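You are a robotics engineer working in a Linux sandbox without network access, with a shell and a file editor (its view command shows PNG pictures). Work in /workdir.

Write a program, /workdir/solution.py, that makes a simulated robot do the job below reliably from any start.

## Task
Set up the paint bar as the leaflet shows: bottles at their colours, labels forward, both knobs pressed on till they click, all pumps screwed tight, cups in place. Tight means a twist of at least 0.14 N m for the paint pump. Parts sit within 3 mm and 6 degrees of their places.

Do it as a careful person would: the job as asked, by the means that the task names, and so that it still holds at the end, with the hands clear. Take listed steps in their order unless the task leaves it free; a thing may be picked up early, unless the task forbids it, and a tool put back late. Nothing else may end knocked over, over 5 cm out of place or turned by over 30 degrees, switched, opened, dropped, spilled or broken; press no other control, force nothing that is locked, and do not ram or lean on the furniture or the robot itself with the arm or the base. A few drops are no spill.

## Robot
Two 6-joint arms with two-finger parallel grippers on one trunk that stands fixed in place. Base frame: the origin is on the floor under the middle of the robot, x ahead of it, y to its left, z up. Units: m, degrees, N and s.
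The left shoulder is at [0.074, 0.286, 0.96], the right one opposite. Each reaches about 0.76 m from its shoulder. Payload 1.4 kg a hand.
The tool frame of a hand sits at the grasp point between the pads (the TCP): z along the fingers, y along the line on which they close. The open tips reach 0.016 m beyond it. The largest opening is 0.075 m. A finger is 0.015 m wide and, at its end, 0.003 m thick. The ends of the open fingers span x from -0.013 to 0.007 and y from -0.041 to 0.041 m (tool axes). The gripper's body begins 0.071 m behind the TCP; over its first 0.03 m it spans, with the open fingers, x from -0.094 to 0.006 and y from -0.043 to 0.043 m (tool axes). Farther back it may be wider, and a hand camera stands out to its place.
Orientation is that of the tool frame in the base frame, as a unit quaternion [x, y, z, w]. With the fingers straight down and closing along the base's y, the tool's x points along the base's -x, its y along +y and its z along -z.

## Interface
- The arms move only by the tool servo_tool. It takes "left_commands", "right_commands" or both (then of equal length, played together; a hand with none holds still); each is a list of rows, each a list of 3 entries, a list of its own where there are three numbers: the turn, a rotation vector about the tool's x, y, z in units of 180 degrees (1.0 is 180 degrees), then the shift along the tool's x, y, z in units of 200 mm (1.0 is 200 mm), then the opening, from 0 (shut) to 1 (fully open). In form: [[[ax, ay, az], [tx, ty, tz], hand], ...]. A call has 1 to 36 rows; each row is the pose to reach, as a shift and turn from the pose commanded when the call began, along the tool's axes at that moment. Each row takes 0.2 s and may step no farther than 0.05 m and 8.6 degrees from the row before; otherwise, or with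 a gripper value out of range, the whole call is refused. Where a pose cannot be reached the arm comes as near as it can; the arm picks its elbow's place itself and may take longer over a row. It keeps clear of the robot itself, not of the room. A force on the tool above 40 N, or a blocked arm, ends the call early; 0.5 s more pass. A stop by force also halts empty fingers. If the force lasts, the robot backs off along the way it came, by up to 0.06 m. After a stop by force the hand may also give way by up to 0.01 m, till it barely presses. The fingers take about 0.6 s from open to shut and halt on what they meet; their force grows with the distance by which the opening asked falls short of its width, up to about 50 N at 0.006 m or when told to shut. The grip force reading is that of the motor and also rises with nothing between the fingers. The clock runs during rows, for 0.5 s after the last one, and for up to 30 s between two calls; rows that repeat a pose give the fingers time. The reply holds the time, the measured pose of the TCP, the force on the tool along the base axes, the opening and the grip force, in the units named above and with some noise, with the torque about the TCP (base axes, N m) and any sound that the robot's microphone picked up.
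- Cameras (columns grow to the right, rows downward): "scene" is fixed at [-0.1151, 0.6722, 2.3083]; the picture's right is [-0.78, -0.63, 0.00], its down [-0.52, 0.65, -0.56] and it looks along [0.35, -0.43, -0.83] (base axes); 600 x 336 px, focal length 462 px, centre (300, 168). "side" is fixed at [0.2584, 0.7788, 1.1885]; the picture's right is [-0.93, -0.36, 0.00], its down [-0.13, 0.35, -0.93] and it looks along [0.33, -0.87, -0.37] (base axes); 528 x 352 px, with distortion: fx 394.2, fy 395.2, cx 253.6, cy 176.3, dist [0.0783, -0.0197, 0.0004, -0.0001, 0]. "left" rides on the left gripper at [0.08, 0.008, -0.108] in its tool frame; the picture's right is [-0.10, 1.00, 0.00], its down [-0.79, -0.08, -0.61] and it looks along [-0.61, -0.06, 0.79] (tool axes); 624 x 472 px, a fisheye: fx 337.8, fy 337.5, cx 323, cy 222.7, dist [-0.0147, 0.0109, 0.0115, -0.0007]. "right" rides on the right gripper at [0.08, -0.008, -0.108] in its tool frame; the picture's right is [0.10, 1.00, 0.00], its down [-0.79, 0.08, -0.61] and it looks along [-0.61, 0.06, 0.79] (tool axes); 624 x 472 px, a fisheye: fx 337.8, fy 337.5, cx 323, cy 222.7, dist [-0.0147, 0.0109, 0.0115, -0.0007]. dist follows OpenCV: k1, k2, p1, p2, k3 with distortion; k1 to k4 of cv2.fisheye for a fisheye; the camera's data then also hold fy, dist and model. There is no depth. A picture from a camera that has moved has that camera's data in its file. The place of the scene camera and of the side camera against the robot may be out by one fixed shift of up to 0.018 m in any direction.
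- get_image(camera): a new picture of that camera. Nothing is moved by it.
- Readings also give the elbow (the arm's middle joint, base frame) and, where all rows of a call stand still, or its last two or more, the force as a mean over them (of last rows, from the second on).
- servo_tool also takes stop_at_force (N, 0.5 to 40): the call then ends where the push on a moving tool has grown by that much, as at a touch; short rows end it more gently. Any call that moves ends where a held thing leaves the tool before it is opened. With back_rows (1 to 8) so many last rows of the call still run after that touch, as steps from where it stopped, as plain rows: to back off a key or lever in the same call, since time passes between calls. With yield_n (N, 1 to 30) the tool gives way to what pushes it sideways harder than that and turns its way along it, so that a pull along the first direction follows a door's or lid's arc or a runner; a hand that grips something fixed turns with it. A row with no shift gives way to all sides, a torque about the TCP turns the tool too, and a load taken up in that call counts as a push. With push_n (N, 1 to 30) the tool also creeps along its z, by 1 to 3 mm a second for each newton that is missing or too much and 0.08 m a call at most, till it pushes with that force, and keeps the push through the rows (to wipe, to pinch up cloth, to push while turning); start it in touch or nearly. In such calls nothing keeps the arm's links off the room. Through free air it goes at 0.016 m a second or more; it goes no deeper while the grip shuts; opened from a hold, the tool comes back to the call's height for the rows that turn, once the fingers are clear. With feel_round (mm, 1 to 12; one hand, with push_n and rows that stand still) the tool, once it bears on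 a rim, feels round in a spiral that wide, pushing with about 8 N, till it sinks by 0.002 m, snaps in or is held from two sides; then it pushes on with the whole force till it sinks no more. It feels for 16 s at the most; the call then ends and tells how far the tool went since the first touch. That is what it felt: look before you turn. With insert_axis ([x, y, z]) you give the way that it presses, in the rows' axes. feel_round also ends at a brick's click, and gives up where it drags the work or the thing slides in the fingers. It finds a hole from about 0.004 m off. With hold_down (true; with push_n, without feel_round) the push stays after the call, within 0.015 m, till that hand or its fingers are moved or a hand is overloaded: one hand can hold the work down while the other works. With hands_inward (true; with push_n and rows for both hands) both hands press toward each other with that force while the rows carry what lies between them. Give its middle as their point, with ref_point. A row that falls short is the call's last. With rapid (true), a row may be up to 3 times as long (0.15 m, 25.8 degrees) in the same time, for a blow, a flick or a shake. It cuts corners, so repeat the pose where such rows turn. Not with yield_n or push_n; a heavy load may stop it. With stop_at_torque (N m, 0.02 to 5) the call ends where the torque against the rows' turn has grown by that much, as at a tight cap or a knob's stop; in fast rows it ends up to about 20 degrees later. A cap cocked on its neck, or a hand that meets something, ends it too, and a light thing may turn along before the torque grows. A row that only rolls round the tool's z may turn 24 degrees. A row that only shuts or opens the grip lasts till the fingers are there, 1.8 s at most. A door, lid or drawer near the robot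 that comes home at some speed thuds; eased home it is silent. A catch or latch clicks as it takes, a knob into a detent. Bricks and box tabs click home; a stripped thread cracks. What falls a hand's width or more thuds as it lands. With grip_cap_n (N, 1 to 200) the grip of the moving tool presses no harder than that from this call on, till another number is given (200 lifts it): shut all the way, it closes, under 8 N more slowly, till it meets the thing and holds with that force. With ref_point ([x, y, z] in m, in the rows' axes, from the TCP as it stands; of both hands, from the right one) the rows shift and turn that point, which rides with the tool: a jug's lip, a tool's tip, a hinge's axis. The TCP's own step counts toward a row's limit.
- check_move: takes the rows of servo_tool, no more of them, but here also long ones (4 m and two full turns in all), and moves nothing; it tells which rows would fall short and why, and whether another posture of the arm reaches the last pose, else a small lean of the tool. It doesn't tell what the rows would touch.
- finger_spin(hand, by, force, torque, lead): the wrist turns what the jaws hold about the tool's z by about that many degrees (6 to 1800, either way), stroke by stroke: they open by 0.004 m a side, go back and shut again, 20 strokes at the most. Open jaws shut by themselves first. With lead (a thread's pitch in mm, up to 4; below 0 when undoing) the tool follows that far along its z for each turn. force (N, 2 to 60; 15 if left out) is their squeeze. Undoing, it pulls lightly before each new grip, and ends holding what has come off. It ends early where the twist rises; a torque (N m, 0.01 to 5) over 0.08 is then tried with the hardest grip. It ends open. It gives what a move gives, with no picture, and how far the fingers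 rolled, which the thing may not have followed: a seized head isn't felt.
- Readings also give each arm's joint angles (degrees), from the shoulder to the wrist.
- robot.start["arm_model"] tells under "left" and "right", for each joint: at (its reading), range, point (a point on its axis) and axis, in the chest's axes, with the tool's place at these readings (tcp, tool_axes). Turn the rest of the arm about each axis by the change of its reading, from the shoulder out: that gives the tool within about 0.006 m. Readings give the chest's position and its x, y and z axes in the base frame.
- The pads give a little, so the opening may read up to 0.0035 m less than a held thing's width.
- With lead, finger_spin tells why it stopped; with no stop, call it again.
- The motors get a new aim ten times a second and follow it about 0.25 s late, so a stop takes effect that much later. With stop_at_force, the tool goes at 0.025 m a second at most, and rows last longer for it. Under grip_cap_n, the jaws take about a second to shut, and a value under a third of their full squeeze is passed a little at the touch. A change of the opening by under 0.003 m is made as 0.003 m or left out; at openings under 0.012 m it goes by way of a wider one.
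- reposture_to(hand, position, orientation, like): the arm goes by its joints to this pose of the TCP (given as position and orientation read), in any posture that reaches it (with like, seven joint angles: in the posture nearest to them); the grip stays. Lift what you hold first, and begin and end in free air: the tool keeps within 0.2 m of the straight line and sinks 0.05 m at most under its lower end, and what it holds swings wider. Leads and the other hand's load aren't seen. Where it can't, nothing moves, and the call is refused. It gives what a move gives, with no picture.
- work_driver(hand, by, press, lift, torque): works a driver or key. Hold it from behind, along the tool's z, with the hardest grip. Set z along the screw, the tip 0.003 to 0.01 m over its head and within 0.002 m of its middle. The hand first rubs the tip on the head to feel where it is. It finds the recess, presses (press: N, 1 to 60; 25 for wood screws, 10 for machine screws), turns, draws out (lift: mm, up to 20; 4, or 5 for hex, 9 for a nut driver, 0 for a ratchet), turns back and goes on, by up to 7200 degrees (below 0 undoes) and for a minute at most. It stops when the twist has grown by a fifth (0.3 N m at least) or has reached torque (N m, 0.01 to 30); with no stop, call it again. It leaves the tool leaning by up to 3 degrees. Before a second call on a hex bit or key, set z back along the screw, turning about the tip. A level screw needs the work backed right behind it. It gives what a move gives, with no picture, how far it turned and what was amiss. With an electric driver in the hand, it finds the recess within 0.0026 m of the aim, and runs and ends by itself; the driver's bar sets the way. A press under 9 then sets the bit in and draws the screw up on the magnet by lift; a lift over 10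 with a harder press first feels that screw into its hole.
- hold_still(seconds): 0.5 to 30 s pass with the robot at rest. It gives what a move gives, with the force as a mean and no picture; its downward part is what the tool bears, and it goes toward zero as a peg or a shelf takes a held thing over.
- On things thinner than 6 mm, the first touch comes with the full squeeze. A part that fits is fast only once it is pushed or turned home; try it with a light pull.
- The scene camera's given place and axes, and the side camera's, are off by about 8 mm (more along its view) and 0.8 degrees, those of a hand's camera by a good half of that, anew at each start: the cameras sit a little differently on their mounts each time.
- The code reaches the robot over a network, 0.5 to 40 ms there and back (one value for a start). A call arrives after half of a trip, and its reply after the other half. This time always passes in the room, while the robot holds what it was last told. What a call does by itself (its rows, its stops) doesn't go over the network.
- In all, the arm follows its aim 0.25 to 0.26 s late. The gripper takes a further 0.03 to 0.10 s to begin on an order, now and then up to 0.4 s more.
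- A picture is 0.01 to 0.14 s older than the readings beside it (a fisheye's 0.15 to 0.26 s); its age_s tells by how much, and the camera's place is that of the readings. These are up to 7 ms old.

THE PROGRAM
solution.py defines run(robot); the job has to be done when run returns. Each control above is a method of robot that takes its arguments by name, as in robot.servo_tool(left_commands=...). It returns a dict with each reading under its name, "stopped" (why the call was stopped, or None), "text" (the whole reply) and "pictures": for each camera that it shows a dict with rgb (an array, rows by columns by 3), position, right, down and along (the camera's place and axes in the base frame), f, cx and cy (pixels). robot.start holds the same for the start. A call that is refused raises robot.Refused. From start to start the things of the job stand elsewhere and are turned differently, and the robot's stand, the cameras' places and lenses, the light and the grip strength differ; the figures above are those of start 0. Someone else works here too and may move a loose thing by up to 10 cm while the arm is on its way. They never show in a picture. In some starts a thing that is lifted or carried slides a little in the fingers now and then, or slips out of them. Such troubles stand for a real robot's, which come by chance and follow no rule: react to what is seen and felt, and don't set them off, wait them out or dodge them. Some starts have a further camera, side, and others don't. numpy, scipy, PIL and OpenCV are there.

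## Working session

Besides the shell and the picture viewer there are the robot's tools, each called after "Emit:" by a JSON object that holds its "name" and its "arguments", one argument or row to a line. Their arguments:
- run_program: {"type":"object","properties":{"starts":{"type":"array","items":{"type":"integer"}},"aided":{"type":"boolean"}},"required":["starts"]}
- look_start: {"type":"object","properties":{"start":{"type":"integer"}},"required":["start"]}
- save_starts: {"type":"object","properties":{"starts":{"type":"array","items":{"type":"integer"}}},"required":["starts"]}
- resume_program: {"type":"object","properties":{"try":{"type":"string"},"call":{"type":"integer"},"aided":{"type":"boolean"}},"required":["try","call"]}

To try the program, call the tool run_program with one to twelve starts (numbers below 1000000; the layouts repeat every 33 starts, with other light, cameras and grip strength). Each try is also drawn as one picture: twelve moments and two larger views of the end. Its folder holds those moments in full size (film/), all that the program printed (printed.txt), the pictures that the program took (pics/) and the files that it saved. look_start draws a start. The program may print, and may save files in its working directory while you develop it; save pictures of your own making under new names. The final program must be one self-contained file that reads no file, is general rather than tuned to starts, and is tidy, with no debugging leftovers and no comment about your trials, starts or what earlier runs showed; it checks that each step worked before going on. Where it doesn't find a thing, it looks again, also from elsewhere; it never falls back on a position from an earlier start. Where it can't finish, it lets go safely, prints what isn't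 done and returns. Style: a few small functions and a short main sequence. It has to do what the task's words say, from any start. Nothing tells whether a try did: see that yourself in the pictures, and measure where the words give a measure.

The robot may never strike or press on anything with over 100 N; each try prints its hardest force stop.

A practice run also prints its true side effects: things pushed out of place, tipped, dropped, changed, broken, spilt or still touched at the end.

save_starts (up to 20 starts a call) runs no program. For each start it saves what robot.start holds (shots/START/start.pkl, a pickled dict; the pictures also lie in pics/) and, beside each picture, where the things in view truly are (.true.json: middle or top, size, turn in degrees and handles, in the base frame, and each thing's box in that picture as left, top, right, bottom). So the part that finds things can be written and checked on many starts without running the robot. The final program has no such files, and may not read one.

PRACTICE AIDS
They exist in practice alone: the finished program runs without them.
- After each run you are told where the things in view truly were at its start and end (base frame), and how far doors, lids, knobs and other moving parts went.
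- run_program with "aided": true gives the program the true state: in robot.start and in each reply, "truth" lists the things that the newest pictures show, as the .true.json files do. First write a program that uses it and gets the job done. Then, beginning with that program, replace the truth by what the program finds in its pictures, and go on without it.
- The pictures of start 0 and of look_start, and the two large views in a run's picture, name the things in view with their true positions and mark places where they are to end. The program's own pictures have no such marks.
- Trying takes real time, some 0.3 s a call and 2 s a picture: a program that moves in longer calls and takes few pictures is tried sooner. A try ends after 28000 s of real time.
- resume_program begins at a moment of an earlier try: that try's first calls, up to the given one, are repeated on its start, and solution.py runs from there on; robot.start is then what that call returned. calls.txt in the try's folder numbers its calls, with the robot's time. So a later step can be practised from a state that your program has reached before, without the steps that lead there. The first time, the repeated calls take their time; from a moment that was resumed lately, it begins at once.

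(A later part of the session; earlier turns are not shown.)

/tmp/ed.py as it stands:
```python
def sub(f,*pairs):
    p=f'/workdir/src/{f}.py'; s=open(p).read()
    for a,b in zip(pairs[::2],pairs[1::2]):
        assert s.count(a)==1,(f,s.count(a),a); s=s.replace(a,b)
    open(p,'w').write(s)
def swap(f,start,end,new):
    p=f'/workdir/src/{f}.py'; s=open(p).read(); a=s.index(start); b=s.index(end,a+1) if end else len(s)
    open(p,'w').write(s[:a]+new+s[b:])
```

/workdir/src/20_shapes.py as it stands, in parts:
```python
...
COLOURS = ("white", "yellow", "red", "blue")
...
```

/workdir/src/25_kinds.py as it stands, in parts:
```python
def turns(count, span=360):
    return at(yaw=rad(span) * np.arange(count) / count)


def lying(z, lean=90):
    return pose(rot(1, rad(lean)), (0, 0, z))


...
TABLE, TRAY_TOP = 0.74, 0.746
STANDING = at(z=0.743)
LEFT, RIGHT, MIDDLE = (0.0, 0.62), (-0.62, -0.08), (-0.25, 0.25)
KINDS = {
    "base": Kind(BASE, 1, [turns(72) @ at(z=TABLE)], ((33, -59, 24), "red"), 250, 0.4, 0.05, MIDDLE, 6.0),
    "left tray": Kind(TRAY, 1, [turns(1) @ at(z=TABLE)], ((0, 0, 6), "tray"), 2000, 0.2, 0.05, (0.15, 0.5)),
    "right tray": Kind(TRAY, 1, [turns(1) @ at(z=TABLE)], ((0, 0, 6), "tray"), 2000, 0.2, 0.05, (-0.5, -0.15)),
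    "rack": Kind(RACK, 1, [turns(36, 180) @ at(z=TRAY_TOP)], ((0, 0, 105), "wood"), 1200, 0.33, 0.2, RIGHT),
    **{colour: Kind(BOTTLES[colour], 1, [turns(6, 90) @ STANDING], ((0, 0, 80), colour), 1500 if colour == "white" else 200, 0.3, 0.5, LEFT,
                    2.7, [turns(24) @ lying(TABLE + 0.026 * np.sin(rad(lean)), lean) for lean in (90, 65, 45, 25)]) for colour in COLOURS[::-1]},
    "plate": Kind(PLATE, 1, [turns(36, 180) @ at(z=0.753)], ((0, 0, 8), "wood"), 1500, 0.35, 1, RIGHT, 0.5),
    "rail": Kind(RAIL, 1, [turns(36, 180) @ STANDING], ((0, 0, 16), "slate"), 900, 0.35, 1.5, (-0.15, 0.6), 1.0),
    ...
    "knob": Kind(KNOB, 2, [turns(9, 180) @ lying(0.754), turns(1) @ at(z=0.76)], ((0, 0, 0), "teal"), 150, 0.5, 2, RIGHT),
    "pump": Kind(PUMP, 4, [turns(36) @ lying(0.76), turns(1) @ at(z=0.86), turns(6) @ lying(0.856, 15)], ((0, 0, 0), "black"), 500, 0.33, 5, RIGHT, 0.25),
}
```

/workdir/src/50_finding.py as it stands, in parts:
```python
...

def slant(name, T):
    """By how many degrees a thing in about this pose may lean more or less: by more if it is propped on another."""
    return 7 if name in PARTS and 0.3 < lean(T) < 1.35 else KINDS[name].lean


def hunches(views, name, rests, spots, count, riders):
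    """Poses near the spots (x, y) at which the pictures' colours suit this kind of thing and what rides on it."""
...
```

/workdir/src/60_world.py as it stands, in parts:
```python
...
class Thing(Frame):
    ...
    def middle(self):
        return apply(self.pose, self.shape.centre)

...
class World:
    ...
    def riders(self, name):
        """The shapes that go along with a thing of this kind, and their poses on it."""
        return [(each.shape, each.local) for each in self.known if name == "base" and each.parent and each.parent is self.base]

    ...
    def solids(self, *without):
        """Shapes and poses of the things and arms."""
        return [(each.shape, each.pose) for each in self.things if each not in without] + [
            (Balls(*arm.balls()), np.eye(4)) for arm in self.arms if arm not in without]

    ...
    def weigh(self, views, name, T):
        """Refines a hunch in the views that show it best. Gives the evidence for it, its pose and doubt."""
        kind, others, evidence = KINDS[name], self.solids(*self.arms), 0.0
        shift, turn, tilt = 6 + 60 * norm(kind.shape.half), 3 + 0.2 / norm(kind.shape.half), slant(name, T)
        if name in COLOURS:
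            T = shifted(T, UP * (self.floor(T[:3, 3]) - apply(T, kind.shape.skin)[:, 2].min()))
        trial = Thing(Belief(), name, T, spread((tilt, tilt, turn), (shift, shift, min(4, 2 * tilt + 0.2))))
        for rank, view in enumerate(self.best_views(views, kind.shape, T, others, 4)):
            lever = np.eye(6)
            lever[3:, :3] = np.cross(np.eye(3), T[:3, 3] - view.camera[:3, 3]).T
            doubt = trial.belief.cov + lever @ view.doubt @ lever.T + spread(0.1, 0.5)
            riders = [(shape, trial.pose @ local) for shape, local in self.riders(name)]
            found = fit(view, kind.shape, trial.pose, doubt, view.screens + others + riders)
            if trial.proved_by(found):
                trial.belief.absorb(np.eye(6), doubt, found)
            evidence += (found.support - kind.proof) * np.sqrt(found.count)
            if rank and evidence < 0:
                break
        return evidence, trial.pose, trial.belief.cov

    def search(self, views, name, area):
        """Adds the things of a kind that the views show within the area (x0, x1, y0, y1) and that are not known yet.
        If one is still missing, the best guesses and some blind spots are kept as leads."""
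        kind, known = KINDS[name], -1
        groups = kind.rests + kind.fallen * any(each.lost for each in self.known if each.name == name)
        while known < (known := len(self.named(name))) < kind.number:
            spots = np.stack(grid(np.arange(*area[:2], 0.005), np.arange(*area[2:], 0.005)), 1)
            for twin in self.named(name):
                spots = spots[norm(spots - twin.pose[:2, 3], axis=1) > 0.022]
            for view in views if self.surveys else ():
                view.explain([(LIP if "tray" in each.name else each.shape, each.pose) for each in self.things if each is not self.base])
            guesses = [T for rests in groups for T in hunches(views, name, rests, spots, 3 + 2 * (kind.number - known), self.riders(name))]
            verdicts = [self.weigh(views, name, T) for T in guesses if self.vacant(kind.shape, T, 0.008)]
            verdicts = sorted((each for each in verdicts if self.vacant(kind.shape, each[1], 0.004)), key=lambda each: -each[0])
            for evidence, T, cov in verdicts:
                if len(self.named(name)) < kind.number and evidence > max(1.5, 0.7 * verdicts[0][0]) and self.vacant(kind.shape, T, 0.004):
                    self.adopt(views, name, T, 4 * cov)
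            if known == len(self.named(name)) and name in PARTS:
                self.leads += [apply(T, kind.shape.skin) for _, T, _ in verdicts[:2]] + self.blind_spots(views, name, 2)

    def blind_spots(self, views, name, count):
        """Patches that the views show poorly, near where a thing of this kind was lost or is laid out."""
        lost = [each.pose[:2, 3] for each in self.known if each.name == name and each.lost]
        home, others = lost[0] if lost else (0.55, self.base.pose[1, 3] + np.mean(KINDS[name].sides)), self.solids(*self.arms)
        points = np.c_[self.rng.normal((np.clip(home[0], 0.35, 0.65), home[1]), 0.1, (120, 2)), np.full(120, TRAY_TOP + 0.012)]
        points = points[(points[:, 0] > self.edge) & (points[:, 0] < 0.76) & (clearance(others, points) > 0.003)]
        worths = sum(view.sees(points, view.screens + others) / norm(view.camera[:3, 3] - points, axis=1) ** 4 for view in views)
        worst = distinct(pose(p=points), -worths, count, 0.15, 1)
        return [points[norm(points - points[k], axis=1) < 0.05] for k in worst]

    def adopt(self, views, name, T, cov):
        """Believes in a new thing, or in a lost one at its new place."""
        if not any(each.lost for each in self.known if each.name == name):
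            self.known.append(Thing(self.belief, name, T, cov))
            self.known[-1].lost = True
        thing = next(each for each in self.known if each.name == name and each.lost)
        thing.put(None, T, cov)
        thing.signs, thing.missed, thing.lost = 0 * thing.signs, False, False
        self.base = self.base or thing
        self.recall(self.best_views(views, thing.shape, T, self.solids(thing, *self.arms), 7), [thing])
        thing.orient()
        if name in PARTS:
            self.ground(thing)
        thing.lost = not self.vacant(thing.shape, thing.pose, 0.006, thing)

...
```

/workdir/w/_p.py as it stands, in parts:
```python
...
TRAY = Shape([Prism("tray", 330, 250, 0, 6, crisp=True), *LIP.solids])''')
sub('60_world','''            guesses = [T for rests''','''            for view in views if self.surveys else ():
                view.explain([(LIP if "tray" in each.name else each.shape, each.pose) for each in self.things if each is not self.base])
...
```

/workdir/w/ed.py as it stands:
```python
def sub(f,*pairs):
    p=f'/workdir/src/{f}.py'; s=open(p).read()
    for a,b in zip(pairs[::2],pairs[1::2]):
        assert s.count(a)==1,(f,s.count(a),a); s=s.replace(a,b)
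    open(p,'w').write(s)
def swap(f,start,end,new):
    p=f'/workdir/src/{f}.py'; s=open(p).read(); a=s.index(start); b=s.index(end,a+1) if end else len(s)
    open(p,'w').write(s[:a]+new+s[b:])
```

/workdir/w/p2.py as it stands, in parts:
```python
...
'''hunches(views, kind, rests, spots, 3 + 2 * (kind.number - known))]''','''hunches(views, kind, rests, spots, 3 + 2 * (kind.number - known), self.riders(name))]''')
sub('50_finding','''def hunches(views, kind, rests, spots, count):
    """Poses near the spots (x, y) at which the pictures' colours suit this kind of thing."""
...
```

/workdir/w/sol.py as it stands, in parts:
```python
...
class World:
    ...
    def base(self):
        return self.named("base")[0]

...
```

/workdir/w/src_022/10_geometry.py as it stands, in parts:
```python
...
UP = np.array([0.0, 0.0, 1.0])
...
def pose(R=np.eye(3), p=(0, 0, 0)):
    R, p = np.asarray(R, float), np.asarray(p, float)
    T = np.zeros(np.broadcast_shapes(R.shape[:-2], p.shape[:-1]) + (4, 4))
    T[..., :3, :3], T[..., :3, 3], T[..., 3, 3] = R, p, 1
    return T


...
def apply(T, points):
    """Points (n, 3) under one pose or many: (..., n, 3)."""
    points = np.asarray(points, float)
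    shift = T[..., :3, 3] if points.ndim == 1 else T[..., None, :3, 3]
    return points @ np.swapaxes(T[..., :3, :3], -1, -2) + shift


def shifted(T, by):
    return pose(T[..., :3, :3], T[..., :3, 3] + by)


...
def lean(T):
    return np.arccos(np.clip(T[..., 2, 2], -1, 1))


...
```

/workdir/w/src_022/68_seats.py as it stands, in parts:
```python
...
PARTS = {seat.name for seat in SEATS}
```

```bash
cd /workdir; cat src/70_planning.py; cat w/h.py
```

```text
# ---------------------------------------------------------------- planning

Plan = namedtuple("Plan", "cost arm grip place")
NO_PLAN = Plan(np.inf, None, None, None)


def strain(arm, qs):
    """A cost for coming near the joints' ends, and for leaning far out."""
    room = arm.joints.room(qs)
    return np.where(room > rad(3), 0.12 / np.maximum(room, 0.01) + 2 * np.maximum(qs[..., 1] - rad(48), 0), np.inf)


def tightness(arm, solids, qs, widths):
    """A cost for coming near the solids; the finger tips may come nearest. The narrowest ways are a last resort."""
    centres, radii = arm.balls(qs, widths)
    allowance = np.minimum(0.002 + 0.11 * norm(centres[..., :1, :] - centres, axis=-1), 0.018)
    allowance[..., len(FINGER_BALLS):2 * len(FINGER_BALLS)] = allowance[..., :len(FINGER_BALLS)]
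    share = (clearance(solids, centres, radii) / allowance).min(-1)
    return np.where(share > 0.15, 1 / np.clip(share, 0.15, 2) + 5 * (share < 0.4), np.inf)


def rate(world, arm, thing, places, grips, lift, enough=150):
    """What it costs to take or put the thing at each place with each grip: (places, grips).
    The likeliest grips are rated first, till enough good ones are found."""
    tools, solids = places[:, None] @ grips["pose"], world.obstacles(thing, *world.arms)
    widths = np.stack([grips[key] for key in ("opening", "opening", "width", "width")], 1)

    def postures(pairs):
        T = tools[tuple(pairs.T)]
        return arm.joints.solve(np.stack([T, T @ BACK_OFF, shifted(T, UP * lift), shifted(T, UP * lift / 2)], 1))

    outermost = hand_balls(grips["opening"])[:, OUTERMOST]
    lowest = ((outermost[..., :3] * tools[..., None, 2, :3]).sum(-1) - outermost[..., 3]).min(-1) + tools[..., 2, 3]
    pairs = np.argwhere((lowest > TABLE) & (arm.joints.room(arm.joints.solve(tools)) > 0))
    qs, (strains, rated) = postures(pairs), np.full((2, len(places), len(grips)), np.inf)
    strains[tuple(pairs.T)] = strain(arm, qs).max(-1) + np.where(abs(qs - qs[:, :1]).max((-1, -2)) < 1, 0, np.inf)
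    pairs = np.stack(np.broadcast_arrays(np.arange(len(places)), np.argsort(strains + grips["cost"], 1).T), -1).reshape(-1, 2)
    pairs = pairs[np.isfinite(strains[tuple(pairs.T)])]
    for _ in range(20):
        part, pairs = np.split(pairs[(rated < 6).sum(1)[pairs[:, 0]] < max(enough / len(places), 4)], [300])
        if len(part):
            rated[tuple(part.T)] = strains[tuple(part.T)] + tightness(arm, solids, postures(part), widths[part[:, 1]]).max(-1)
    return rated


def pick_lift(thing):
    """How far a thing is raised straight up: a pump that hangs must clear its hole."""
    if thing.name == "pump" and lean(thing.pose) < 1:
        return 0.125
    return 0.01 if thing.name in ("pump", "knob") else 0.03


def own_costs(world, grips):
    """After a setback chance has a say, so that the same grip is not tried over and over."""
    return grips["cost"] + 0.7 * min(world.setbacks, 3) * world.rng.random(len(grips))


def taking_costs(world, arm, thing, grips):
    """Grips cost more if they swing the thing down onto the table, or are like those already tried in this step."""
    taken = as_taken(grips)
    swung = thing.pose @ taken["pose"] @ inv(grips["pose"])
    sunk = TABLE - (swung[:, 2, :3] @ thing.shape.skin[::7].T).min(1) - swung[:, 2, 3]
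    tried = sum(norm((thing.pose @ grips["pose"] - tool)[:, :3] * (1, 1, 1, 20), axis=(1, 2)) < 0.7 for tool in world.tried)
    return rate(world, arm, thing, thing.pose[None], taken, pick_lift(thing))[0] + own_costs(world, grips) + 150 * sunk.clip(0) + 2.5 * tried


def free_places(world, thing, keep_out=(), strict=True, count=1500, tries=15000):
    """Random poses in which the thing could rest on the table or a tray, well clear of the others.
    Unless it is strict, a pump may be laid so that it rolls over."""
    rng, shape, middle = world.rng, thing.shape, world.base.pose[1, 3]
    rests = np.array([group[0] for group in thing.kind.rests + thing.kind.fallen * bool(lean(thing.pose) > 0.5)])
    if thing.name == "pump":
        roll = np.arctan2(thing.pose[2, 1], -thing.pose[2, 0])
        rolls = [-61, 61, np.sign(roll) * np.clip(abs(deg(roll)), 61, 120)] if strict else np.arange(61, 300, 17)
        rests = lying(0) @ at(yaw=rad(rolls))
    yaws = np.where(rng.random(tries) < 0.25, rng.choice((0, np.pi), tries), rng.uniform(-np.pi, np.pi, tries))
    places = at(world.edge + rng.uniform(0.04, 0.32, tries), middle + rng.uniform(-0.5, 0.5, tries), 0, yaws) @ rng.choice(rests, tries)
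    skins = apply(places, shape.skin[::1 + len(shape.skin) // 40])
    floors = world.floor(np.concatenate([skins + (x, y, 0) for x, y in ((0.012, 0.012), (-0.012, -0.012))], 1))
    level = (np.ptp(floors, axis=1) == 0) & (skins[..., 0].min(1) > world.edge + 0.02) & (abs(skins[..., 1] - middle).max(1) < 0.52)
    places = shifted(places[level], np.outer(floors[level, 0] - apply(places[level], shape.skin)[..., 2].min(1), UP))
    solids = world.solids(thing, *world.arms, *world.named("left tray", "right tray"))
    return places[clearance([*solids, *keep_out], apply(places, shape.skin[::1 + len(shape.skin) // 60])).min(1) > 0.018][:count]


def best_of(costs, count):
    return np.argsort(costs)[:min(count, np.isfinite(costs).sum())]


def assorted(world, costs, count):
    """So many of the cheaper choices, but not all alike."""
    return best_of(costs + np.where(costs > np.sort(costs)[:count // 3].max(), world.rng.uniform(0, 2.5, len(costs)), 0), count)


def plans(world, thing, places, lift, final):
    """The best way to bring the thing to each of the places in one go."""
    found = [Plan(np.inf, None, None, place) for place in places]
    for arm in world.arms:
        grips = GRIPS[thing.name][GRIPS[thing.name]["final"] >= final]
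        taking = taking_costs(world, arm, thing, grips)
        if len(some := assorted(world, taking, 150 if final else 45)):
            costs = rate(world, arm, thing, places, grips[some], lift) + taking[some]
            found = [Plan(row.min(), arm, grips[some[row.argmin()]], old.place) if row.min() < old.cost else old
                     for row, old in zip(costs, found)]
    return found


def prospects(world, thing, places, seats, lift):
    """What it would cost to seat the thing from each of the places. A poor place counts by how like a good one it is."""
    onward, grips = np.full(len(places), 20.0), GRIPS[thing.name][GRIPS[thing.name]["final"]]
    for arm in world.arms:
        putting = rate(world, arm, thing, seats[::1 + len(seats) // 12], grips, lift, 1500).min(0) + grips["cost"]
        if len(some := assorted(world, putting, 300)) > 2:
            onward = np.minimum(onward, np.sort(rate(world, arm, thing, places, grips[some], 0.03) + putting[some], 1)[:, 2])
    poses = (places[:, :3] * (1, 0, 3, 10)).reshape(len(places), -1)
    return np.minimum(onward, (onward + 6 + cdist(poses, poses)).min(1))


def plan_move(world, thing, seats, lift, fair):
    """The best way to bring the thing to one of its seats or, if that costs more than is fair, to a place from
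    which it can get there. Tells also whether it is the former."""
    direct = min(plans(world, thing, seats, lift, True), key=lambda plan: plan.cost)
    if direct.cost < fair:
        return direct, True
    steps = sorted(plans(world, thing, free_places(world, thing), 0.03, False), key=lambda plan: (not plan.arm, plan.cost > 7))
    steps = steps[:240] + steps[240:][-80:]
    if not any(plan.arm for plan in steps):
        return direct, True
    totals = prospects(world, thing, np.array([plan.place for plan in steps]), seats, lift)
    totals += [max(plan.cost / 2, 1.5 * plan.cost - 7) for plan in steps]
    return (direct, True) if direct.cost < totals.min() + 1 else (steps[totals.argmin()], False)


def plan_stroke(world, thing, grips, way, lift):
    """The grip with which the thing can be moved farthest along a way from where it is, and that part of the way."""
    best = NO_PLAN
    for arm in world.arms:
        some = grips[assorted(world, rate(world, arm, thing, thing.pose[None], grips, lift)[0] + grips["cost"], 60)]
        shut = some.copy()
        shut["opening"] = some["width"]
        ending, passing = (rate(world, arm, thing, way, each, 0.01, np.inf) for each in (some, shut))
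        passing[1:][abs(np.diff(arm.joints.solve(way[:, None] @ some["pose"]), axis=0)).max(-1) > 0.4] = np.inf
        fits = np.logical_and.accumulate(passing < 4) & (ending < 4)
        costs = np.where(fits, np.arange(len(way))[::-1, None] + own_costs(world, some) + ending + ending[0], np.inf)[1:]
        if costs.size and costs.min() < best.cost:
            last, grip = np.unravel_index(costs.argmin(), costs.shape)
            best = Plan(costs.min(), arm, some[grip], way[:last + 2])
    return best


class Router:
    """Finds a way for an arm between two postures, by straight legs between a few stops; with a load, in the given grip."""

    def __init__(self, world, arm, ends, load, grip):
        self.arm, self.rng, self.solids = arm, world.rng, world.obstacles(arm, load)
        self.ends, self.edge, self.load, self.grip = np.array(ends), world.edge, load, grip
        self.level = load and load.name not in ("knob", "pump") and lean(self.carried(self.ends)).max() < 0.5
        self.end_centres, radii = self.balls(self.ends)
        self.end_room = clearance(self.solids, self.end_centres, radii)

    def carried(self, qs):
        return self.arm.joints.place(qs) @ inv(self.grip["pose"])

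    def upright(self, qs):
        """The nearest joint readings at which the load does not lean."""
        axis = self.carried(qs)[..., :3, 2]
        turn = unit(np.cross(axis, UP)) * np.arccos(np.clip(axis[..., 2:], -1, 1))
        return self.arm.joints.solve(nudged(self.arm.joints.place(qs), np.concatenate([turn, 0 * turn], -1)))

    def balls(self, qs):
        if not self.load:
            return self.arm.balls(qs)
        (centres, radii), skin = self.arm.balls(qs, self.grip["width"]), self.load.shape.skin[::1 + len(self.load.shape.skin) // 90]
        return np.concatenate([centres, apply(self.carried(qs), skin)], 1), np.r_[radii, 0 * skin[:, 0]]

    def free(self, qs):
        """Whether the postures keep a margin, which may shrink towards what the two ends have."""
        centres, radii = self.balls(qs)
        near_ends = np.minimum(0.7 * self.end_room, self.end_room - 0.002) + 7 * self.margin * norm(centres[:, None] - self.end_centres, axis=-1)
        fits = (clearance(self.solids, centres, radii) > np.minimum(near_ends.min(1), self.margin)).all(1)
        return fits & (self.arm.joints.room(qs) > min(rad(1), self.arm.joints.room(self.ends).min() - 0.01))

    def leg(self, a, b):
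        path = np.linspace(a, b, int(abs(b - a) @ (30, 30, 22, 14, 10, 8)) + 3)
        if self.level:
            level, shares = self.upright(path), np.linspace(0, 1, len(path))[:, None]
            path = level + (1 - shares) * (a - level[0]) + shares * (b - level[-1])
        if abs(np.diff(path, axis=0)).max() < 0.25 and self.free(path[::4]).all() and self.free(path).all():
            return path[1:]

    def stops(self, count):
        """The two ends, postures raised and drawn back from them, such postures at random in between, and the arm's last stops."""
        def raised(qs, up, back):
            tools = self.arm.joints.place(qs)
            inward = unit((shoulder(self.arm.side) - tools[:, :3, 3]) * (1, 1, 0))
            return shifted(tools, UP * up + inward * back)

        near = [raised(self.ends, up, back) for up in (0.04, 0.08, 0.13) for back in (0, up / 2)]
        near += [self.arm.joints.place(self.ends) @ at(z=-back) for back in (0.04, 0.09)]
        near += [shifted(raised(self.ends, 0.015, 0), aside) for aside in self.rng.normal(size=(count // 12, 3)) * (0.06, 0.06, 0)]
        shares, scatter, up, back = self.rng.uniform((-0.3, 0.02, -0.05, -0.05), (1.3, 0.6, 0.28, 0.15), (count, 1, 4)).transpose(2, 0, 1)
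        drawn = self.ends[0] + shares.clip(0, 1) * (self.ends[1] - self.ends[0]) + self.rng.normal(size=(count, 6)) * scatter ** 2
        qs = np.r_[self.arm.joints.solve(np.concatenate([*near, raised(drawn, up.clip(0), back.clip(0))])), self.arm.stops]
        qs = self.upright(qs) if self.level else qs
        return np.r_[self.ends, qs[self.free(qs)]]

    def risks(self, qs):
        """A load is best carried low, and over the table."""
        if not self.load:
            return np.zeros(len(qs))
        x, _, z = apply(self.carried(qs), self.load.shape.centre).T
        return 10 * (z - z[:2].min()).clip(0) + 40 * (self.edge + 0.04 - x).clip(0)

    def route(self):
        for count, self.margin, power in ((30, 0.022, 1.1), (120, 0.018, 1.4), (180, 0.011, 2), (360, 0.006, 2)):
            stops, legs = self.stops(max(count, 120) if self.load else count), {}
            lengths = cdist(*[stops * (3, 3, 2, 1.5, 1, 1)] * 2) ** power * (1 + np.add.outer(*[self.risks(stops)] * 2)) + 0.6
            for _ in range(4 * max(count, len(stops))):
                before, way = dijkstra(lengths, indices=1, return_predecessors=True)[1], [0]
                while before[way[-1]] >= 0:
                    way.append(before[way[-1]])
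                pairs = list(zip(way, way[1:]))
                for pair in pairs:
                    if pair not in legs:
                        legs[pair] = self.leg(*stops[list(pair)])
                    if legs[pair] is None:
                        lengths[pair] = np.inf
                        lengths[[k for k in pair if k > 1]] *= 1.04
                        lengths = np.maximum(lengths, lengths.T)
                        break
                else:
                    if pairs:
                        self.arm.stops = np.r_[stops[way[1:-1]], self.arm.stops][:12]
                        return [legs[pair] for pair in pairs]
                    break


def leaves_room(world, arm, qs, other_qs):
    """Whether the postures keep clear of the room and of the other arm in its postures, truly and as the robot reads them."""
    other = world.other(arm)
    truly = [(Balls(*other.balls(q)), np.eye(4)) for q in other_qs] + world.obstacles(*world.arms)
    read = [(Balls(*arm_balls(other.side, q, other.width)), np.eye(4)) for q in other_qs]
    return np.minimum(clearance(truly, *arm.balls(qs)), clearance(read, *arm_balls(arm.side, qs, arm.width))).min(1) > 0.026


def viewpoints(world, arm, points, solids, liking, other_qs):
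    """Joint readings from which the arm's camera sees the points well, the best first.
    liking(sights, distances) gives a cost for the directions and lengths of the lines of sight."""
    azimuth, tilt, roll, distance = grid(rad(np.arange(0, 360, 20)), rad([0, 20, 40, 60]), rad(np.arange(-90, 91, 45)), (0.17, 0.22, 0.28, 0.36))
    tools = tool_pose(np.zeros(3), azimuth, tilt, roll)
    sights = tools[:, :3, :3] @ unit(np.array([-0.25, 0, 1]))
    eyes = points.mean(0) - distance[:, None] * sights
    qs = arm.joints.solve(shifted(tools, eyes - apply(tools, arm.camera.local[:3, 3])))
    costs = 0.3 * strain(arm, qs) + liking(sights, distance) + 0.05 * norm(qs - arm.joints.q, axis=1)
    some = best_of(costs, 400)
    some = some[leaves_room(world, arm, qs[some], [world.other(arm).joints.q, *other_qs])][:40]
    hidden = np.array([1 - unhidden(eyes[k], points, solids).mean() for k in some])
    return qs[some[np.argsort(costs[some] + 4 * hidden)]]




# ---- dev harness
import os, pickle, time, sys, traceback
np.set_printoptions(suppress=True, linewidth=170, precision=1)
for _v in list(globals().values()):
    if isinstance(_v, type) and _v.__module__ == '<run_path>': _v.__module__ = 'sol'
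START = int(os.getcwd().split('start')[-1].split('_')[0])
class Spy:
    def __init__(s, robot, n=0): s.r, s.start, s.n, s.t, s.truth, s.f = robot, robot.start, n, robot.start.get('t', 0), robot.start.get('truth', []), open('log.txt', 'w')
    def __getattr__(s, name):
        if name == 'Refused': return s.r.Refused
        def call(**k):
            r = getattr(s.r, name)(**k); s.n += 1; s.t = r.get('t', s.t); s.last = r
            if r.get('truth'): s.truth = r['truth']
            side = 'left' if 'left_commands' in k or k.get('hand') == 'left' else 'right'
            if name == 'servo_tool': FR.append((side, k[side + '_commands'], read_tool(r, side), r.get('stopped'), r[side + '_contact_force'], r[side + '_ft_torque'], dict(CTX)))
            if name == 'get_image': s.f.write(f"{s.n} pic {k['camera']}\n")
            else:
                extra = ' '.join(l for l in r['text'].split('\n') if l and not l.startswith(('left', 'right', 'chest', 't:', 'truth', '{', ' ', 'stopped')))[:400]
                s.f.write(f"{s.n} t={s.t:.1f} {name[:6]} {side[0]} rows={len(k.get(side + '_commands', []))} {({a: b for a, b in k.items() if 'commands' not in a}) or ''} p={1e3 * np.array(r[side + '_position'])} F={r[side + '_contact_force']} M={r[side + '_ft_torque']} w={1e3 * r[side + '_width']:.1f} {(r.get('stopped') or '')[:70]} {extra}\n")
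            s.f.flush(); return r
        return call
def say(*a):
    print(*a); SPY.f.write('## ' + ' '.join(map(str, a)) + '\n')
def note(*a): SPY.f.write('#  ' + ' '.join(map(str, a)) + '\n')
def save(world, tag, loud=True):
    for a in world.arms: a.robot = None
    pickle.dump((world, SPY.n), open(f'ck_{tag}.pkl', 'wb'))
    for a in world.arms: a.robot = SPY
    pickle.dump(FR, open('fr.pkl', 'wb')); note(f'[{tag}] call {SPY.n} t={SPY.t:.0f} cpu={time.process_time():.0f}')
    if loud: print(f'{tag[:2]}{SPY.n}', end=' ')
def begin(robot):
    """A fresh world, or the one saved at the moment that is resumed (named in /workdir/w/resume.txt)."""
    global SPY
    if robot.start.get('t', 0) < 1:
        SPY = Spy(robot); FR.append({s: read_tool(robot.start, s) for s in SIDES}); return World(SPY)
    class U(pickle.Unpickler):
        def find_class(s, m, n): return globals()[n] if n in globals() and not m.startswith(('numpy', 'scipy')) else super().find_class(m, n)
    world, n = U(open(dict(l.split() for l in open('/workdir/w/resume.txt'))[str(START)], 'rb')).load(); SPY = Spy(robot, n)
    world.tried = []; [setattr(a, "stops", np.zeros((0, 6))) for a in world.arms]
    for a in world.arms: a.robot = SPY
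    for t in world.known: t.kind = KINDS[t.name]; t.shape = t.kind.shape
    return world
def true_of(world, thing):
    """The truth entry nearest to a thing, and the belief's error against the base (mm, base axes)."""
    B = [t for t in SPY.truth if 'base' in t['name']]
    m = [t for t in SPY.truth if thing.name in t['name'] and (thing.name != 'cup' or 'rail' not in t['name'])]
    if not B or not m: return None
    TB = at(*B[0]['centre'][:2], B[0]['foot_top_z'][0], rad(B[0]['yaw'])); mine = apply(inv(world.base.pose), thing.middle)
    t = min(m, key=lambda t: norm(apply(inv(TB), np.array(t['centre'])) - mine)); c = apply(inv(TB), np.array(t['centre']))
    return f"{thing.name} true {1e3 * c} yaw {wrap(t['yaw'] - B[0]['yaw'], 360):.0f} tilt {t['tilt']} z {t['foot_top_z']} | mine {1e3 * mine} yaw {deg(heading(inv(world.base.pose) @ thing.pose)):.1f} tilt {deg(lean(thing.pose)):.1f}"
_match, _look, FOUND = World.match, World.look, []
def _m(self, view, thing, slips=(0,)):
    global VIEW; VIEW = view; before = thing.pose; f = _match(self, view, thing, slips); FOUND.append((thing, f, before)); return f
def _l(self, arm, *things):
    FOUND.clear(); state = pickle.dumps([(t.name, t.pose, self.belief.doubt(t.slope(t.pose[:3, 3]) - arm.camera.slope(t.pose[:3, 3]))) for t in self.things]); r = _look(self, arm, *things); v = VIEW
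    pickle.dump((v.rgb, v.free, v.dist, v.focal, v.middle, v.table, v.camera, [(t.name, t.pose) for t in self.things], state, [(b.centres, b.radii) for b, _ in v.screens], arm.pose, arm.width), open(f'v_{SPY.n}.pkl', 'wb'))
    note('look', SPY.n, arm.side[0], ' '.join('%s %.2f/%d%s(%.0f)' % (t.name[:3], f.support, f.count, '' if t.proved_by(f) else '!', 1e3 * norm(gap(b, f.pose)[3:])) for t, f, b in FOUND if f.count and (t in things or t.missed or t.parent)))
    return r
World.match, World.look = _m, _l
_follow, FR, CTX = Arm.follow, [], {}
def _f(self, path, pace=0.04, push=None, spot=None):
    CTX.update(load=self.load and (self.load.name, self.load.local), push=push, aim=path[-1]); n = SPY.n
    try: _follow(self, path, pace, push, spot)
    finally:
        CTX.clear(); g = gap(forward(self.side, path[-1]), forward(self.side, self.joints.q))
        if SPY.n > n: SPY.f.seek(SPY.f.tell() - 1); SPY.f.write(f" err={1e3 * g[3:]} {deg(norm(g[:3])):.1f} {'' if push is None else 'P%s' % push}\n")
Arm.follow = _f
```

```bash
cd /workdir; sed -n 1,164p src/20_shapes.py; free -g | head -2
```

```text
# ---------------------------------------------------------------- shapes of the things

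class Prism:
    """An upright prism over a rounded rectangle, sized in millimetres. With no height it is a
    mark on a face: a patch of paint or, with no paint, the rim of a hollow."""

    def __init__(self, paint, length, width, z0, z1, x=0.0, y=0.0, corner=0.0, flare=0.0, crisp=False):
        self.paint, self.crisp = paint, crisp
        self.middle, self.half = np.array([x, y]) / 1e3, np.array([length, width]) / 2e3
        self.z0, self.z1, self.corner, self.flare = z0 / 1e3, z1 / 1e3, corner / 1e3, flare / 2e3
        self.round = self.corner >= self.half.min()
        self.rim, self.normals = self.outline()

    def support(self, normals):
        return self.middle + np.sign(normals) * (self.half - self.corner) + self.corner * normals

    def outline(self):
        if self.round:
            angles = np.linspace(0, 2 * np.pi, int(12 + 900 * self.corner), endpoint=False)
            normals = np.stack([np.cos(angles), np.sin(angles)], 1)
            return self.middle + self.corner * normals, normals
        points, normals = [], []
        for normal in np.array([[1.0, 0], [0, 1], [-1, 0], [0, -1]]):
            along = normal[::-1] * (self.half - self.corner)
            count = int(1 + 25 * np.sqrt(2 * norm(along)))
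            points += [self.middle + normal * self.half + s * along for s in (np.arange(count) + 0.5) * 2 / count - 1]
            normals += [normal] * count
        return np.array(points), np.array(normals)

    def ring(self, z, grow=0.0):
        spread = grow + self.flare * (z - self.z0) / max(self.z1 - self.z0, 1e-9)
        return np.c_[self.rim + spread * self.normals, np.full(len(self.rim), z)]

    def limbs(self, eye):
        """The two upright outlines as seen from the eye: points, tangents, outward normals."""
        slope = self.flare / (self.z1 - self.z0)
        shares = (np.arange(count := int(2 + 130 * (self.z1 - self.z0))) + 0.5) / count
        for turn in (1, -1):
            foot = self.middle
            for _ in range(3):
                sight = eye[:2] - foot
                tilt = np.clip(slope * (eye[2] - self.z0) / max(norm(sight), 1e-6), -1, 1)
                normal = rot(2, turn * np.arccos(tilt))[:2, :2] @ unit(sight)
                foot = self.support(normal)
            up = np.r_[self.flare * normal, self.z1 - self.z0]
            if abs(tilt) < 0.9:
                yield np.r_[foot, self.z0] + np.outer(shares, up), unit(up), np.r_[normal, 0]

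    def edges(self, eye):
        """What the eye sees of it: (points, tangents, outward directions, paint inside or None)."""
        out = np.c_[self.normals, 0 * self.normals[:, 0]]
        along = np.cross(UP, out)
        if self.z0 == self.z1:
            if eye[2] > self.z1:
                yield self.ring(self.z1), along, out if self.paint else -out, self.paint
            return
        for z, way in ((self.z1, UP), (self.z0, -UP)):
            points = self.ring(z)
            wall = ((eye - points) * (out - UP * self.flare / (self.z1 - self.z0))).sum(1) > 0
            if (eye - points[0]) @ way <= 0:
                yield points[wall], along[wall], way, self.paint
                continue
            yield points[~wall], along[~wall], out[~wall], self.paint
            if self.crisp and z == self.z1:
                wall &= (unit(eye - points) * out).sum(1) * (self.z1 - self.z0) > 0.007 * norm(eye - points, axis=1)
                yield points[wall], along[wall], out[wall], None
        for limb in self.limbs(eye):
            yield *limb, self.paint

    def distance(self, points):
        flare = self.flare * np.clip((points[..., 2] - self.z0) / (self.z1 - self.z0), 0, 1)
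        d = abs(points[..., :2] - self.middle) - (self.half - self.corner)
        side = norm(np.maximum(d, 0), axis=-1) + np.minimum(d.max(-1), 0) - self.corner - flare
        end = np.maximum(self.z0 - points[..., 2], points[..., 2] - self.z1)
        return np.hypot(np.maximum(side, 0), np.maximum(end, 0)) + np.minimum(np.maximum(side, end), 0)

    def hides(self, eye, points):
        """Which of the points lie behind it, seen from the eye."""
        ray = points - eye + 1e-9
        half = self.half - 0.0005 - (0 if self.round else 0.3 * self.corner)
        low, high = np.r_[self.middle - half, self.z0 + 0.0005], np.r_[self.middle + half, self.z1 - 0.0005]
        a, b = (low - eye) / ray, (high - eye) / ray
        enter, leave = np.minimum(a, b).max(1), np.maximum(a, b).min(1)
        if self.round:
            square = (ray[:, :2] ** 2).sum(1)
            nearest = ray[:, :2] @ (self.middle - eye[:2]) / square
            miss = norm(eye[:2] + nearest[:, None] * ray[:, :2] - self.middle, axis=1)
            chord = np.sqrt(np.maximum(half[0] ** 2 - miss ** 2, 0) / square)
            enter, leave = np.maximum(enter, nearest - chord), np.minimum(leave, nearest + chord)
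        return np.maximum(enter, 0) < np.minimum(leave, 1)


def rod(paint, width, z0, z1, x=0.0, y=0.0, flare=0.0):
    return Prism(paint, width, width, z0, z1, x, y, width / 2, flare)


class Shape:
    """Solids and marks make the outline that is sought in pictures; bulges only take up room."""

    def __init__(self, solids, marks=(), bulges=()):
        self.solids, self.marks, self.bulk = solids, marks, (*solids, *bulges)
        self.skin = corners = np.concatenate([s.ring(z)[::2] for s in self.bulk for z in np.linspace(s.z0, s.z1, int(2 + 25 * (s.z1 - s.z0)))])
        self.centre = (corners.min(0) + corners.max(0)) / 2
        self.half = (corners.max(0) - corners.min(0)) / 2

    def edges(self, eye):
        parts = [e for prism in (*self.solids, *self.marks) for e in prism.edges(eye)]
        points, tangents, outwards = (np.concatenate([np.broadcast_to(e[k], e[0].shape) for e in parts]) for k in range(3))
        paints = np.concatenate([np.full(len(e[0]), PAINT.get(e[3], -1)) for e in parts])
        return points, tangents, outwards, paints

    def distance(self, points):
        return np.min([s.distance(points) for s in self.bulk], 0)

    def hides(self, eye, points):
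        return np.any([s.hides(eye, points) for s in self.solids], 0)


class Fingers:
    """The outline of the two fingers as the hand's own camera sees it."""

    LINES = (((5.2, 3.5, 14), (5.2, 6.35, -2), (0, 1, 0), 8), ((5.2, 6.7, -8), (5.3, 19.05, -38), (0, 1, 0), 8),
             ((-4.8, 0, 13), (-11.8, 0, 6), (0, -1, 0), 8), ((-19.7, 0.3, -2), (-40.5, 1.7, -25), (0, -1, 0), 8),
             ((5.2, 0.7, 15.7), (5.2, 2, 15.7), (0.5, 0, 1), 2))

    def __init__(self, width):
        self.width, self.centre, self.half = width, np.zeros(3), np.zeros(3)

    def edges(self, eye):
        rows = [np.array([(a + share * np.subtract(b, a)) / 1e3 + (0, self.width / 2, 0), unit(np.subtract(b, a)), out]) * (1, way, 1)
                for a, b, out, count in self.LINES for share in np.linspace(0.12, 0.88, count) for way in (1, -1)]
        return *np.swapaxes(rows, 0, 1), np.full(len(rows), PAINT["black"])

    def hides(self, eye, points):
        return np.zeros(len(points), bool)


COLOURS = ("white", "yellow", "red", "blue")
STATIONS = (-99, -33, 33, 99)
POSTS = (-143, 143)
BACK_ROW, FRONT_ROW = 31, -27.5

BASE = Shape(
    [Prism("wood", 312, 134, 2, 24, crisp=True)]
    + [rod("steel", width, z0, z1, x, BACK_ROW) for x in POSTS for width, z0, z1 in ((11.6, 24, 117.5), (7.7, 117.5, 151))],
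    [Prism(None, 49.4, 49.4, 24, 24, x, BACK_ROW) for x in STATIONS]
    + [Prism(None, 262, 48.6, 24, 24, 0, FRONT_ROW)]
    + [Prism(colour, 40, 10.4, 24, 24, x, -59) for colour, x in zip(COLOURS, STATIONS)])
BOTTLES = {colour: Shape([Prism(colour, 47.2, 47.2, 0, 106, corner=3), rod(colour, 22, 106, 136)], [rod(None, 18, 136, 136)])
           for colour in COLOURS}
PLATE = Shape([Prism("wood", 306, 42, 0, 8, crisp=True)],
              [rod(None, 28, 8, 8, x) for x in STATIONS] + [rod(None, 8.4, 8, 8, x) for x in POSTS])
RAIL = Shape([Prism("slate", 260, 46, 0, 16, crisp=True)], [rod(None, 34, 16, 16, x) for x in STATIONS])
CUP = Shape([rod("cup", 30, 0, 31.5, flare=8.6)])
KNOB = Shape([rod("teal", 18.4, -14.5, 14.5)])
PUMP = Shape([rod("white", 6, -107.5, -40), rod("white", 12, -33, -9), rod("black", 33, -9, 9),
              rod("black", 9, 9, 24.5), rod("black", 21, 24.5, 35.3)], bulges=[Prism("black", 20, 9, 26, 35, 17.5)])
RACK = Shape([Prism("wood", 292, 40, 97.5, 105, crisp=True)] + [Prism("wood", 8, 40, 0, 97.5, x) for x in (-142, 142)],
             [rod(None, 15.4, 105, 105, x) for x in (-109, -36.3, 36.3, 109)])
LIP = Shape([Prism("wood", 8, 250, 6, 16, 163)])
TRAY = Shape([Prism("tray", 330, 250, 0, 6, crisp=True), *LIP.solids])
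LEAFLET = Shape([Prism("white", 300, 424, -2, 0, 150, crisp=True)])


               total        used        free      shared  buff/cache   available
Mem:               3           0           3           0           0           3
```

```bash
cd /workdir/w; cat > p1.py <<'E'
from ed import *
sub('50_finding', '''def slant(name, T):
    """By how many degrees a thing in about this pose may lean more or less: by more if it is propped on another."""
    return 7 if name in PARTS and 0.3 < lean(T) < 1.35 else KINDS[name].lean
''', '''def perched(name, T):
    return name in PARTS and apply(T, KINDS[name].shape.skin)[:, 2].min() > TRAY_TOP + 0.0075


def slant(name, T):
    """By how many degrees a thing in about this pose may lean more or less: by more if it rests on another."""
    return 7 if perched(name, T) or name in PARTS and 0.3 < abs(lean(T) - np.pi / 2) < 1.27 else KINDS[name].lean
''')
sub('60_world', '''        if name in COLOURS:
            T = shifted(''', '''        if name in COLOURS and not perched(name, T):
            T = shifted(''',
'''        groups = kind.rests + kind.fallen * any(each.lost for each in self.known if each.name == name)
''', '',
'''            guesses = [T for rests in groups for T in hunches(views, name, rests, spots, 3 + 2 * (kind.number - known), self.riders(name))]
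''', '''            guesses = [T for group in self.whereabouts(name, spots) for T in hunches(views, name, *group, 3 + 2 * (kind.number - known), self.riders(name))]
''',
'''    def search(self, views, name, area):
''', '''    def lost_at(self, name):
        return [each.middle[:2] for each in self.known if each.name == name and each.lost]

    def whereabouts(self, name, spots):
        """Groups of poses for a missing thing, each with its spots. One that was lost may have fallen over, or onto something."""
        kind, lost = KINDS[name], self.lost_at(name)
        if not lost or name not in PARTS:
            return [(rests, spots) for rests in kind.rests]
        near = spots[cdist(spots, lost).min(1) < 0.16]
        return [(shifted(rests, UP * height), near if height else spots) for rests in kind.rests + kind.fallen for height in (0, *PERCHES)]

    def search(self, views, name, area):
''',
'''        lost = [each.pose[:2, 3] for each in self.known if each.name == name and each.lost]
        home, others = lost[0] if lost else (0.55, self.base.pose[1, 3] + np.mean(KINDS[name].sides)), self.solids(*self.arms)
''', '''        home, others = [*self.lost_at(name), (0.55, self.base.pose[1, 3] + np.mean(KINDS[name].sides))][0], self.solids(*self.arms)
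''',
'''        if not any(each.lost for each in self.known if each.name == name):
            self.known.append''', '''        if not self.lost_at(name):
            self.known.append''')
sub('25_kinds', '''LEFT, RIGHT, MIDDLE =''', '''PERCHES = (0.012, 0.024, 0.038, 0.12, 0.14)
LEFT, RIGHT, MIDDLE =''',
'''1500, 0.35, 1, RIGHT, 0.5),''', '''1500, 0.35, 1, RIGHT, 0.5, [turns(36, 180) @ STANDING]),''',
'''500, 0.33, 5, RIGHT, 0.25),''', '''500, 0.33, 5, RIGHT,
                 0.25, [turns(24) @ lying(z, lean) for z, lean in ((0.76, 110), (0.77, 135), (0.78, 70), (0.81, 50), (0.83, 30))]),''')
E
python p1.py; grep -n "fallen" ../src/*.py | cut -c1-170; cat lg.sh; grep -n "SETBACK" ../runs/022_start33/log.txt | cut -c1-200
```

```text
../src/25_kinds.py:12:Kind = namedtuple("Kind", "shape number rests key seeds proof lean sides weight fallen", defaults=[0.0, []])
../src/60_world.py:185:        """Groups of poses for a missing thing, each with its spots. One that was lost may have fallen over, or onto something."""
../src/60_world.py:190:        return [(shifted(rests, UP * height), near if height else spots) for rests in kind.rests + kind.fallen for height in (0, *PERCHES)]
../src/70_planning.py:71:    rests = np.array([group[0] for group in thing.kind.rests + thing.kind.fallen * bool(lean(thing.pose) > 0.5)])
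#!/bin/bash
# lg.sh run start from to
awk -v a=$3 -v b=$4 '{if ($1+0>0) n=$1+0; if (n>=a && n<=b) print}' /workdir/runs/$(printf %03d $((10#$1)))_start$2/log.txt | grep -v "rows=1  p" | grep -v " pic " | sed "s/servo_ //; s/left joints allow.*//; s/right joints allow.*//; s/ M=\[[^]]*\]/${M:+&}/; s/stop_at_force/saf/; s/  */ /g" | cut -c1-${W:-190}
115:#  SETBACK the white is not to be seen over its seat | line_up < lower_in < insert < install
973:#  SETBACK the left arm was stopped in row 10 (left hand): the held thing left the tool; the commanded pose is now the measured one | take_stop < play < follow < _f < twist_on < turn_once < screw_
```

```bash
cd /workdir/w; python - <<'E'
from ed import *
sub('70_planning', 'thing.kind.rests + thing.kind.fallen * bool(lean(thing.pose) > 0.5)', 'thing.kind.rests + thing.kind.fallen[:int(lean(thing.pose) > 0.5)]')
E
W=170 ./lg.sh 22 33 34 92 | grep -v "^[0-9]* t=.*rows=[2-9] " | tail -42; cat sv.py
```

```text
39 t=41.0 r rows=10 p=[ 436.5 -162.6 1040. ] F=[-0.6, 0.4, -0.7] w=74.9 err=[0.6 0.6 0. ] 0.5 
# missing []
# [survey] call 50 t=50 cpu=28
51 t=77.1 r rows=1 {'grip_cap_n': 200} p=[ 264.6 -472.5 1028.8] F=[0.8, -0.1, 0.4] w=42.1 
52 t=81.5 r rows=19 p=[523.3 -89.8 887.5] F=[-1.0, -0.8, -0.5] w=42.1 err=[-1. 2.1 -1.6] 0.1 
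# look 55 r bas 0.50/332(1)
# look 59 r bas 0.51/273(1)
65 t=93.0 r rows=1 {'grip_cap_n': 200} p=[580.5 -75. 777.9] F=[0.1, -1.2, 0.3] w=16.4 
68 t=99.3 r rows=13 p=[435.1 -76.9 805.5] F=[0.4, 0.5, -4.8] w=16.4 err=[0.5 0.7 0.7] 0.3 
71 t=103.9 r rows=1 {'grip_cap_n': 200} p=[433.8 -77. 776.9] F=[-0.4, 0.0, 1.2] w=42.1 
# look 74 r bas 0.54/352(2)
# take white left cost 2.8 tilt 60 w 22 signs [ 4.4 -1.1 0. -0.6]
76 t=111.9 r rows=16 p=[ 268.7 -475.1 1033.6] F=[-0.9, -0.7, -0.9] w=42.1 err=[ 1.9 -1.5 3.6] 1.1 
77 t=113.3 l rows=1 {'grip_cap_n': 200} p=[ 265.2 471.8 1030.8] F=[-0.5, 0.0, -0.1] w=49.9 
78 t=117.8 l rows=20 p=[670. 189.4 929.8] F=[-0.9, 0.0, 1.7] w=49.9 err=[-0.7 -2.9 2.7] 0.3 
# look 81 l whi 0.36/65!(3)
# look 85 l whi 0.32/63!(2)
88 t=126.1 l rows=1 {'grip_cap_n': 200} p=[722.5 199.9 871.3] F=[-0.5, -0.2, -0.8] w=23.4 
# look 91 l whi 0.28/52!(3)
# width 23.4 white true [-281.4 324. 92. ] yaw 6 tilt 0 z [0.764, 0.901] | mine [-284.5 325.9 96. ] yaw 7.4 tilt 0.3
# sv.py run start calls... : overlay of belief on looks ; call:name crops round a thing
from vis import *
def getview(run,st,n):
    v=View.__new__(View); v.rgb,v.free,v.dist,v.focal,v.middle,v.table,v.camera,things,state,scr,v.tool,v.width=pickle.load(open(f'/workdir/runs/{int(run):03d}_start{st}/v_{n}.pkl','rb'))
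    v.screens=[(Balls(*b),np.eye(4)) for b in scr]; v.things=things; v.before=pickle.loads(state); return v
def show(v,name=None,scale=1.5,half=80):
    S=[(KINDS[n].shape,T) for n,T in v.things if 'tray' not in n and n!='leaflet']
    if name: scale=450/(2*half)
    im=draw(v,[(s,T,(0,255,0)) for s,T in S],scale,S+v.screens)
    if name:
        c=min((apply(T,KINDS[n].shape.centre) for n,T in v.things if n==name),key=lambda p:norm(v.pixels(p)-(312,200))+300*norm(p-v.camera[:3,3])); c=(v.pixels(c)*scale).astype(int); h=225
        im=cv2.copyMakeBorder(im,h,h,h,h,0); c=np.clip(c,0,[im.shape[1]-2*h,im.shape[0]-2*h]); im=im[c[1]:c[1]+2*h,c[0]:c[0]+2*h]
    return im
if __name__=='__main__':
    ims=[]; run,st=sys.argv[1:3]; labels=[]
    for a in sys.argv[3:]:
        if '/' in a: run,st=a.split('/'); continue
        n,*r=a.split(':'); ims.append(show(getview(run,st,n),r[0] if r else None,1.1,int(r[1]) if len(r)>1 else 80)); labels.append(f'{st}.{n}')
    sheet(ims,3 if ims[0].shape[1]==450 else 2,'/workdir/w/a.png',labels)
```

```bash
cd /workdir/w; W=170 ./lg.sh 22 33 92 112 | grep "^#" | head -12; ls ../runs/022_start33/v_*.pkl | sed 's/.*v_//; s/.pkl//' | sort -n | head -12 | tr '\n' ' '; W=170 ./lg.sh 22 54 60 130 | grep "^#" | head -22
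```

```text
# look 100 l bas 0.29/77!(5) whi 0.33/52(3)
# look 102 r bas 0.32/105!(13) whi 0.66/57(2)
# SETBACK the white is not to be seen over its seat | line_up < lower_in < insert < install
# [trouble102] call 102 t=143 cpu=31
# look 104 l whi 0.33/51(1)
55 59 74 81 85 91 100 102 104 146 152 158 # missing []
# [survey] call 66 t=110 cpu=33
# look 71 l bas 0.55/348(2)
# look 74 l bas 0.54/311(0)
# look 90 l bas 0.57/335(1)
# look 94 l whi 0.44/90(3)
# take white left cost 1.9 tilt 45 w 22 signs [ 0.9 -3.3 -1.1 0. ]
# look 98 l whi 0.42/81(2)
# look 101 l whi 0.43/78(1)
# look 109 l whi 0.45/68(2)
# width 23.1 white true [-288. 224. 104.] yaw -81 tilt 0 z [0.776, 0.913] | mine [-285.5 229.7 105.2] yaw -81.5 tilt 1.4
# look 117 l bas 0.35/36!(2) whi 0.50/72(1)
# look 119 r bas 0.14/138!(2) whi 0.26/78!(3)
# SETBACK the white is not to be seen over its seat | line_up < lower_in < insert < install
# [trouble119] call 119 t=180 cpu=35
# look 121 l whi 0.48/72(1)
```

```bash
cd /workdir/w; python sv.py 22 33 100 102 22/54 117 119
```

```text
(no output)
```

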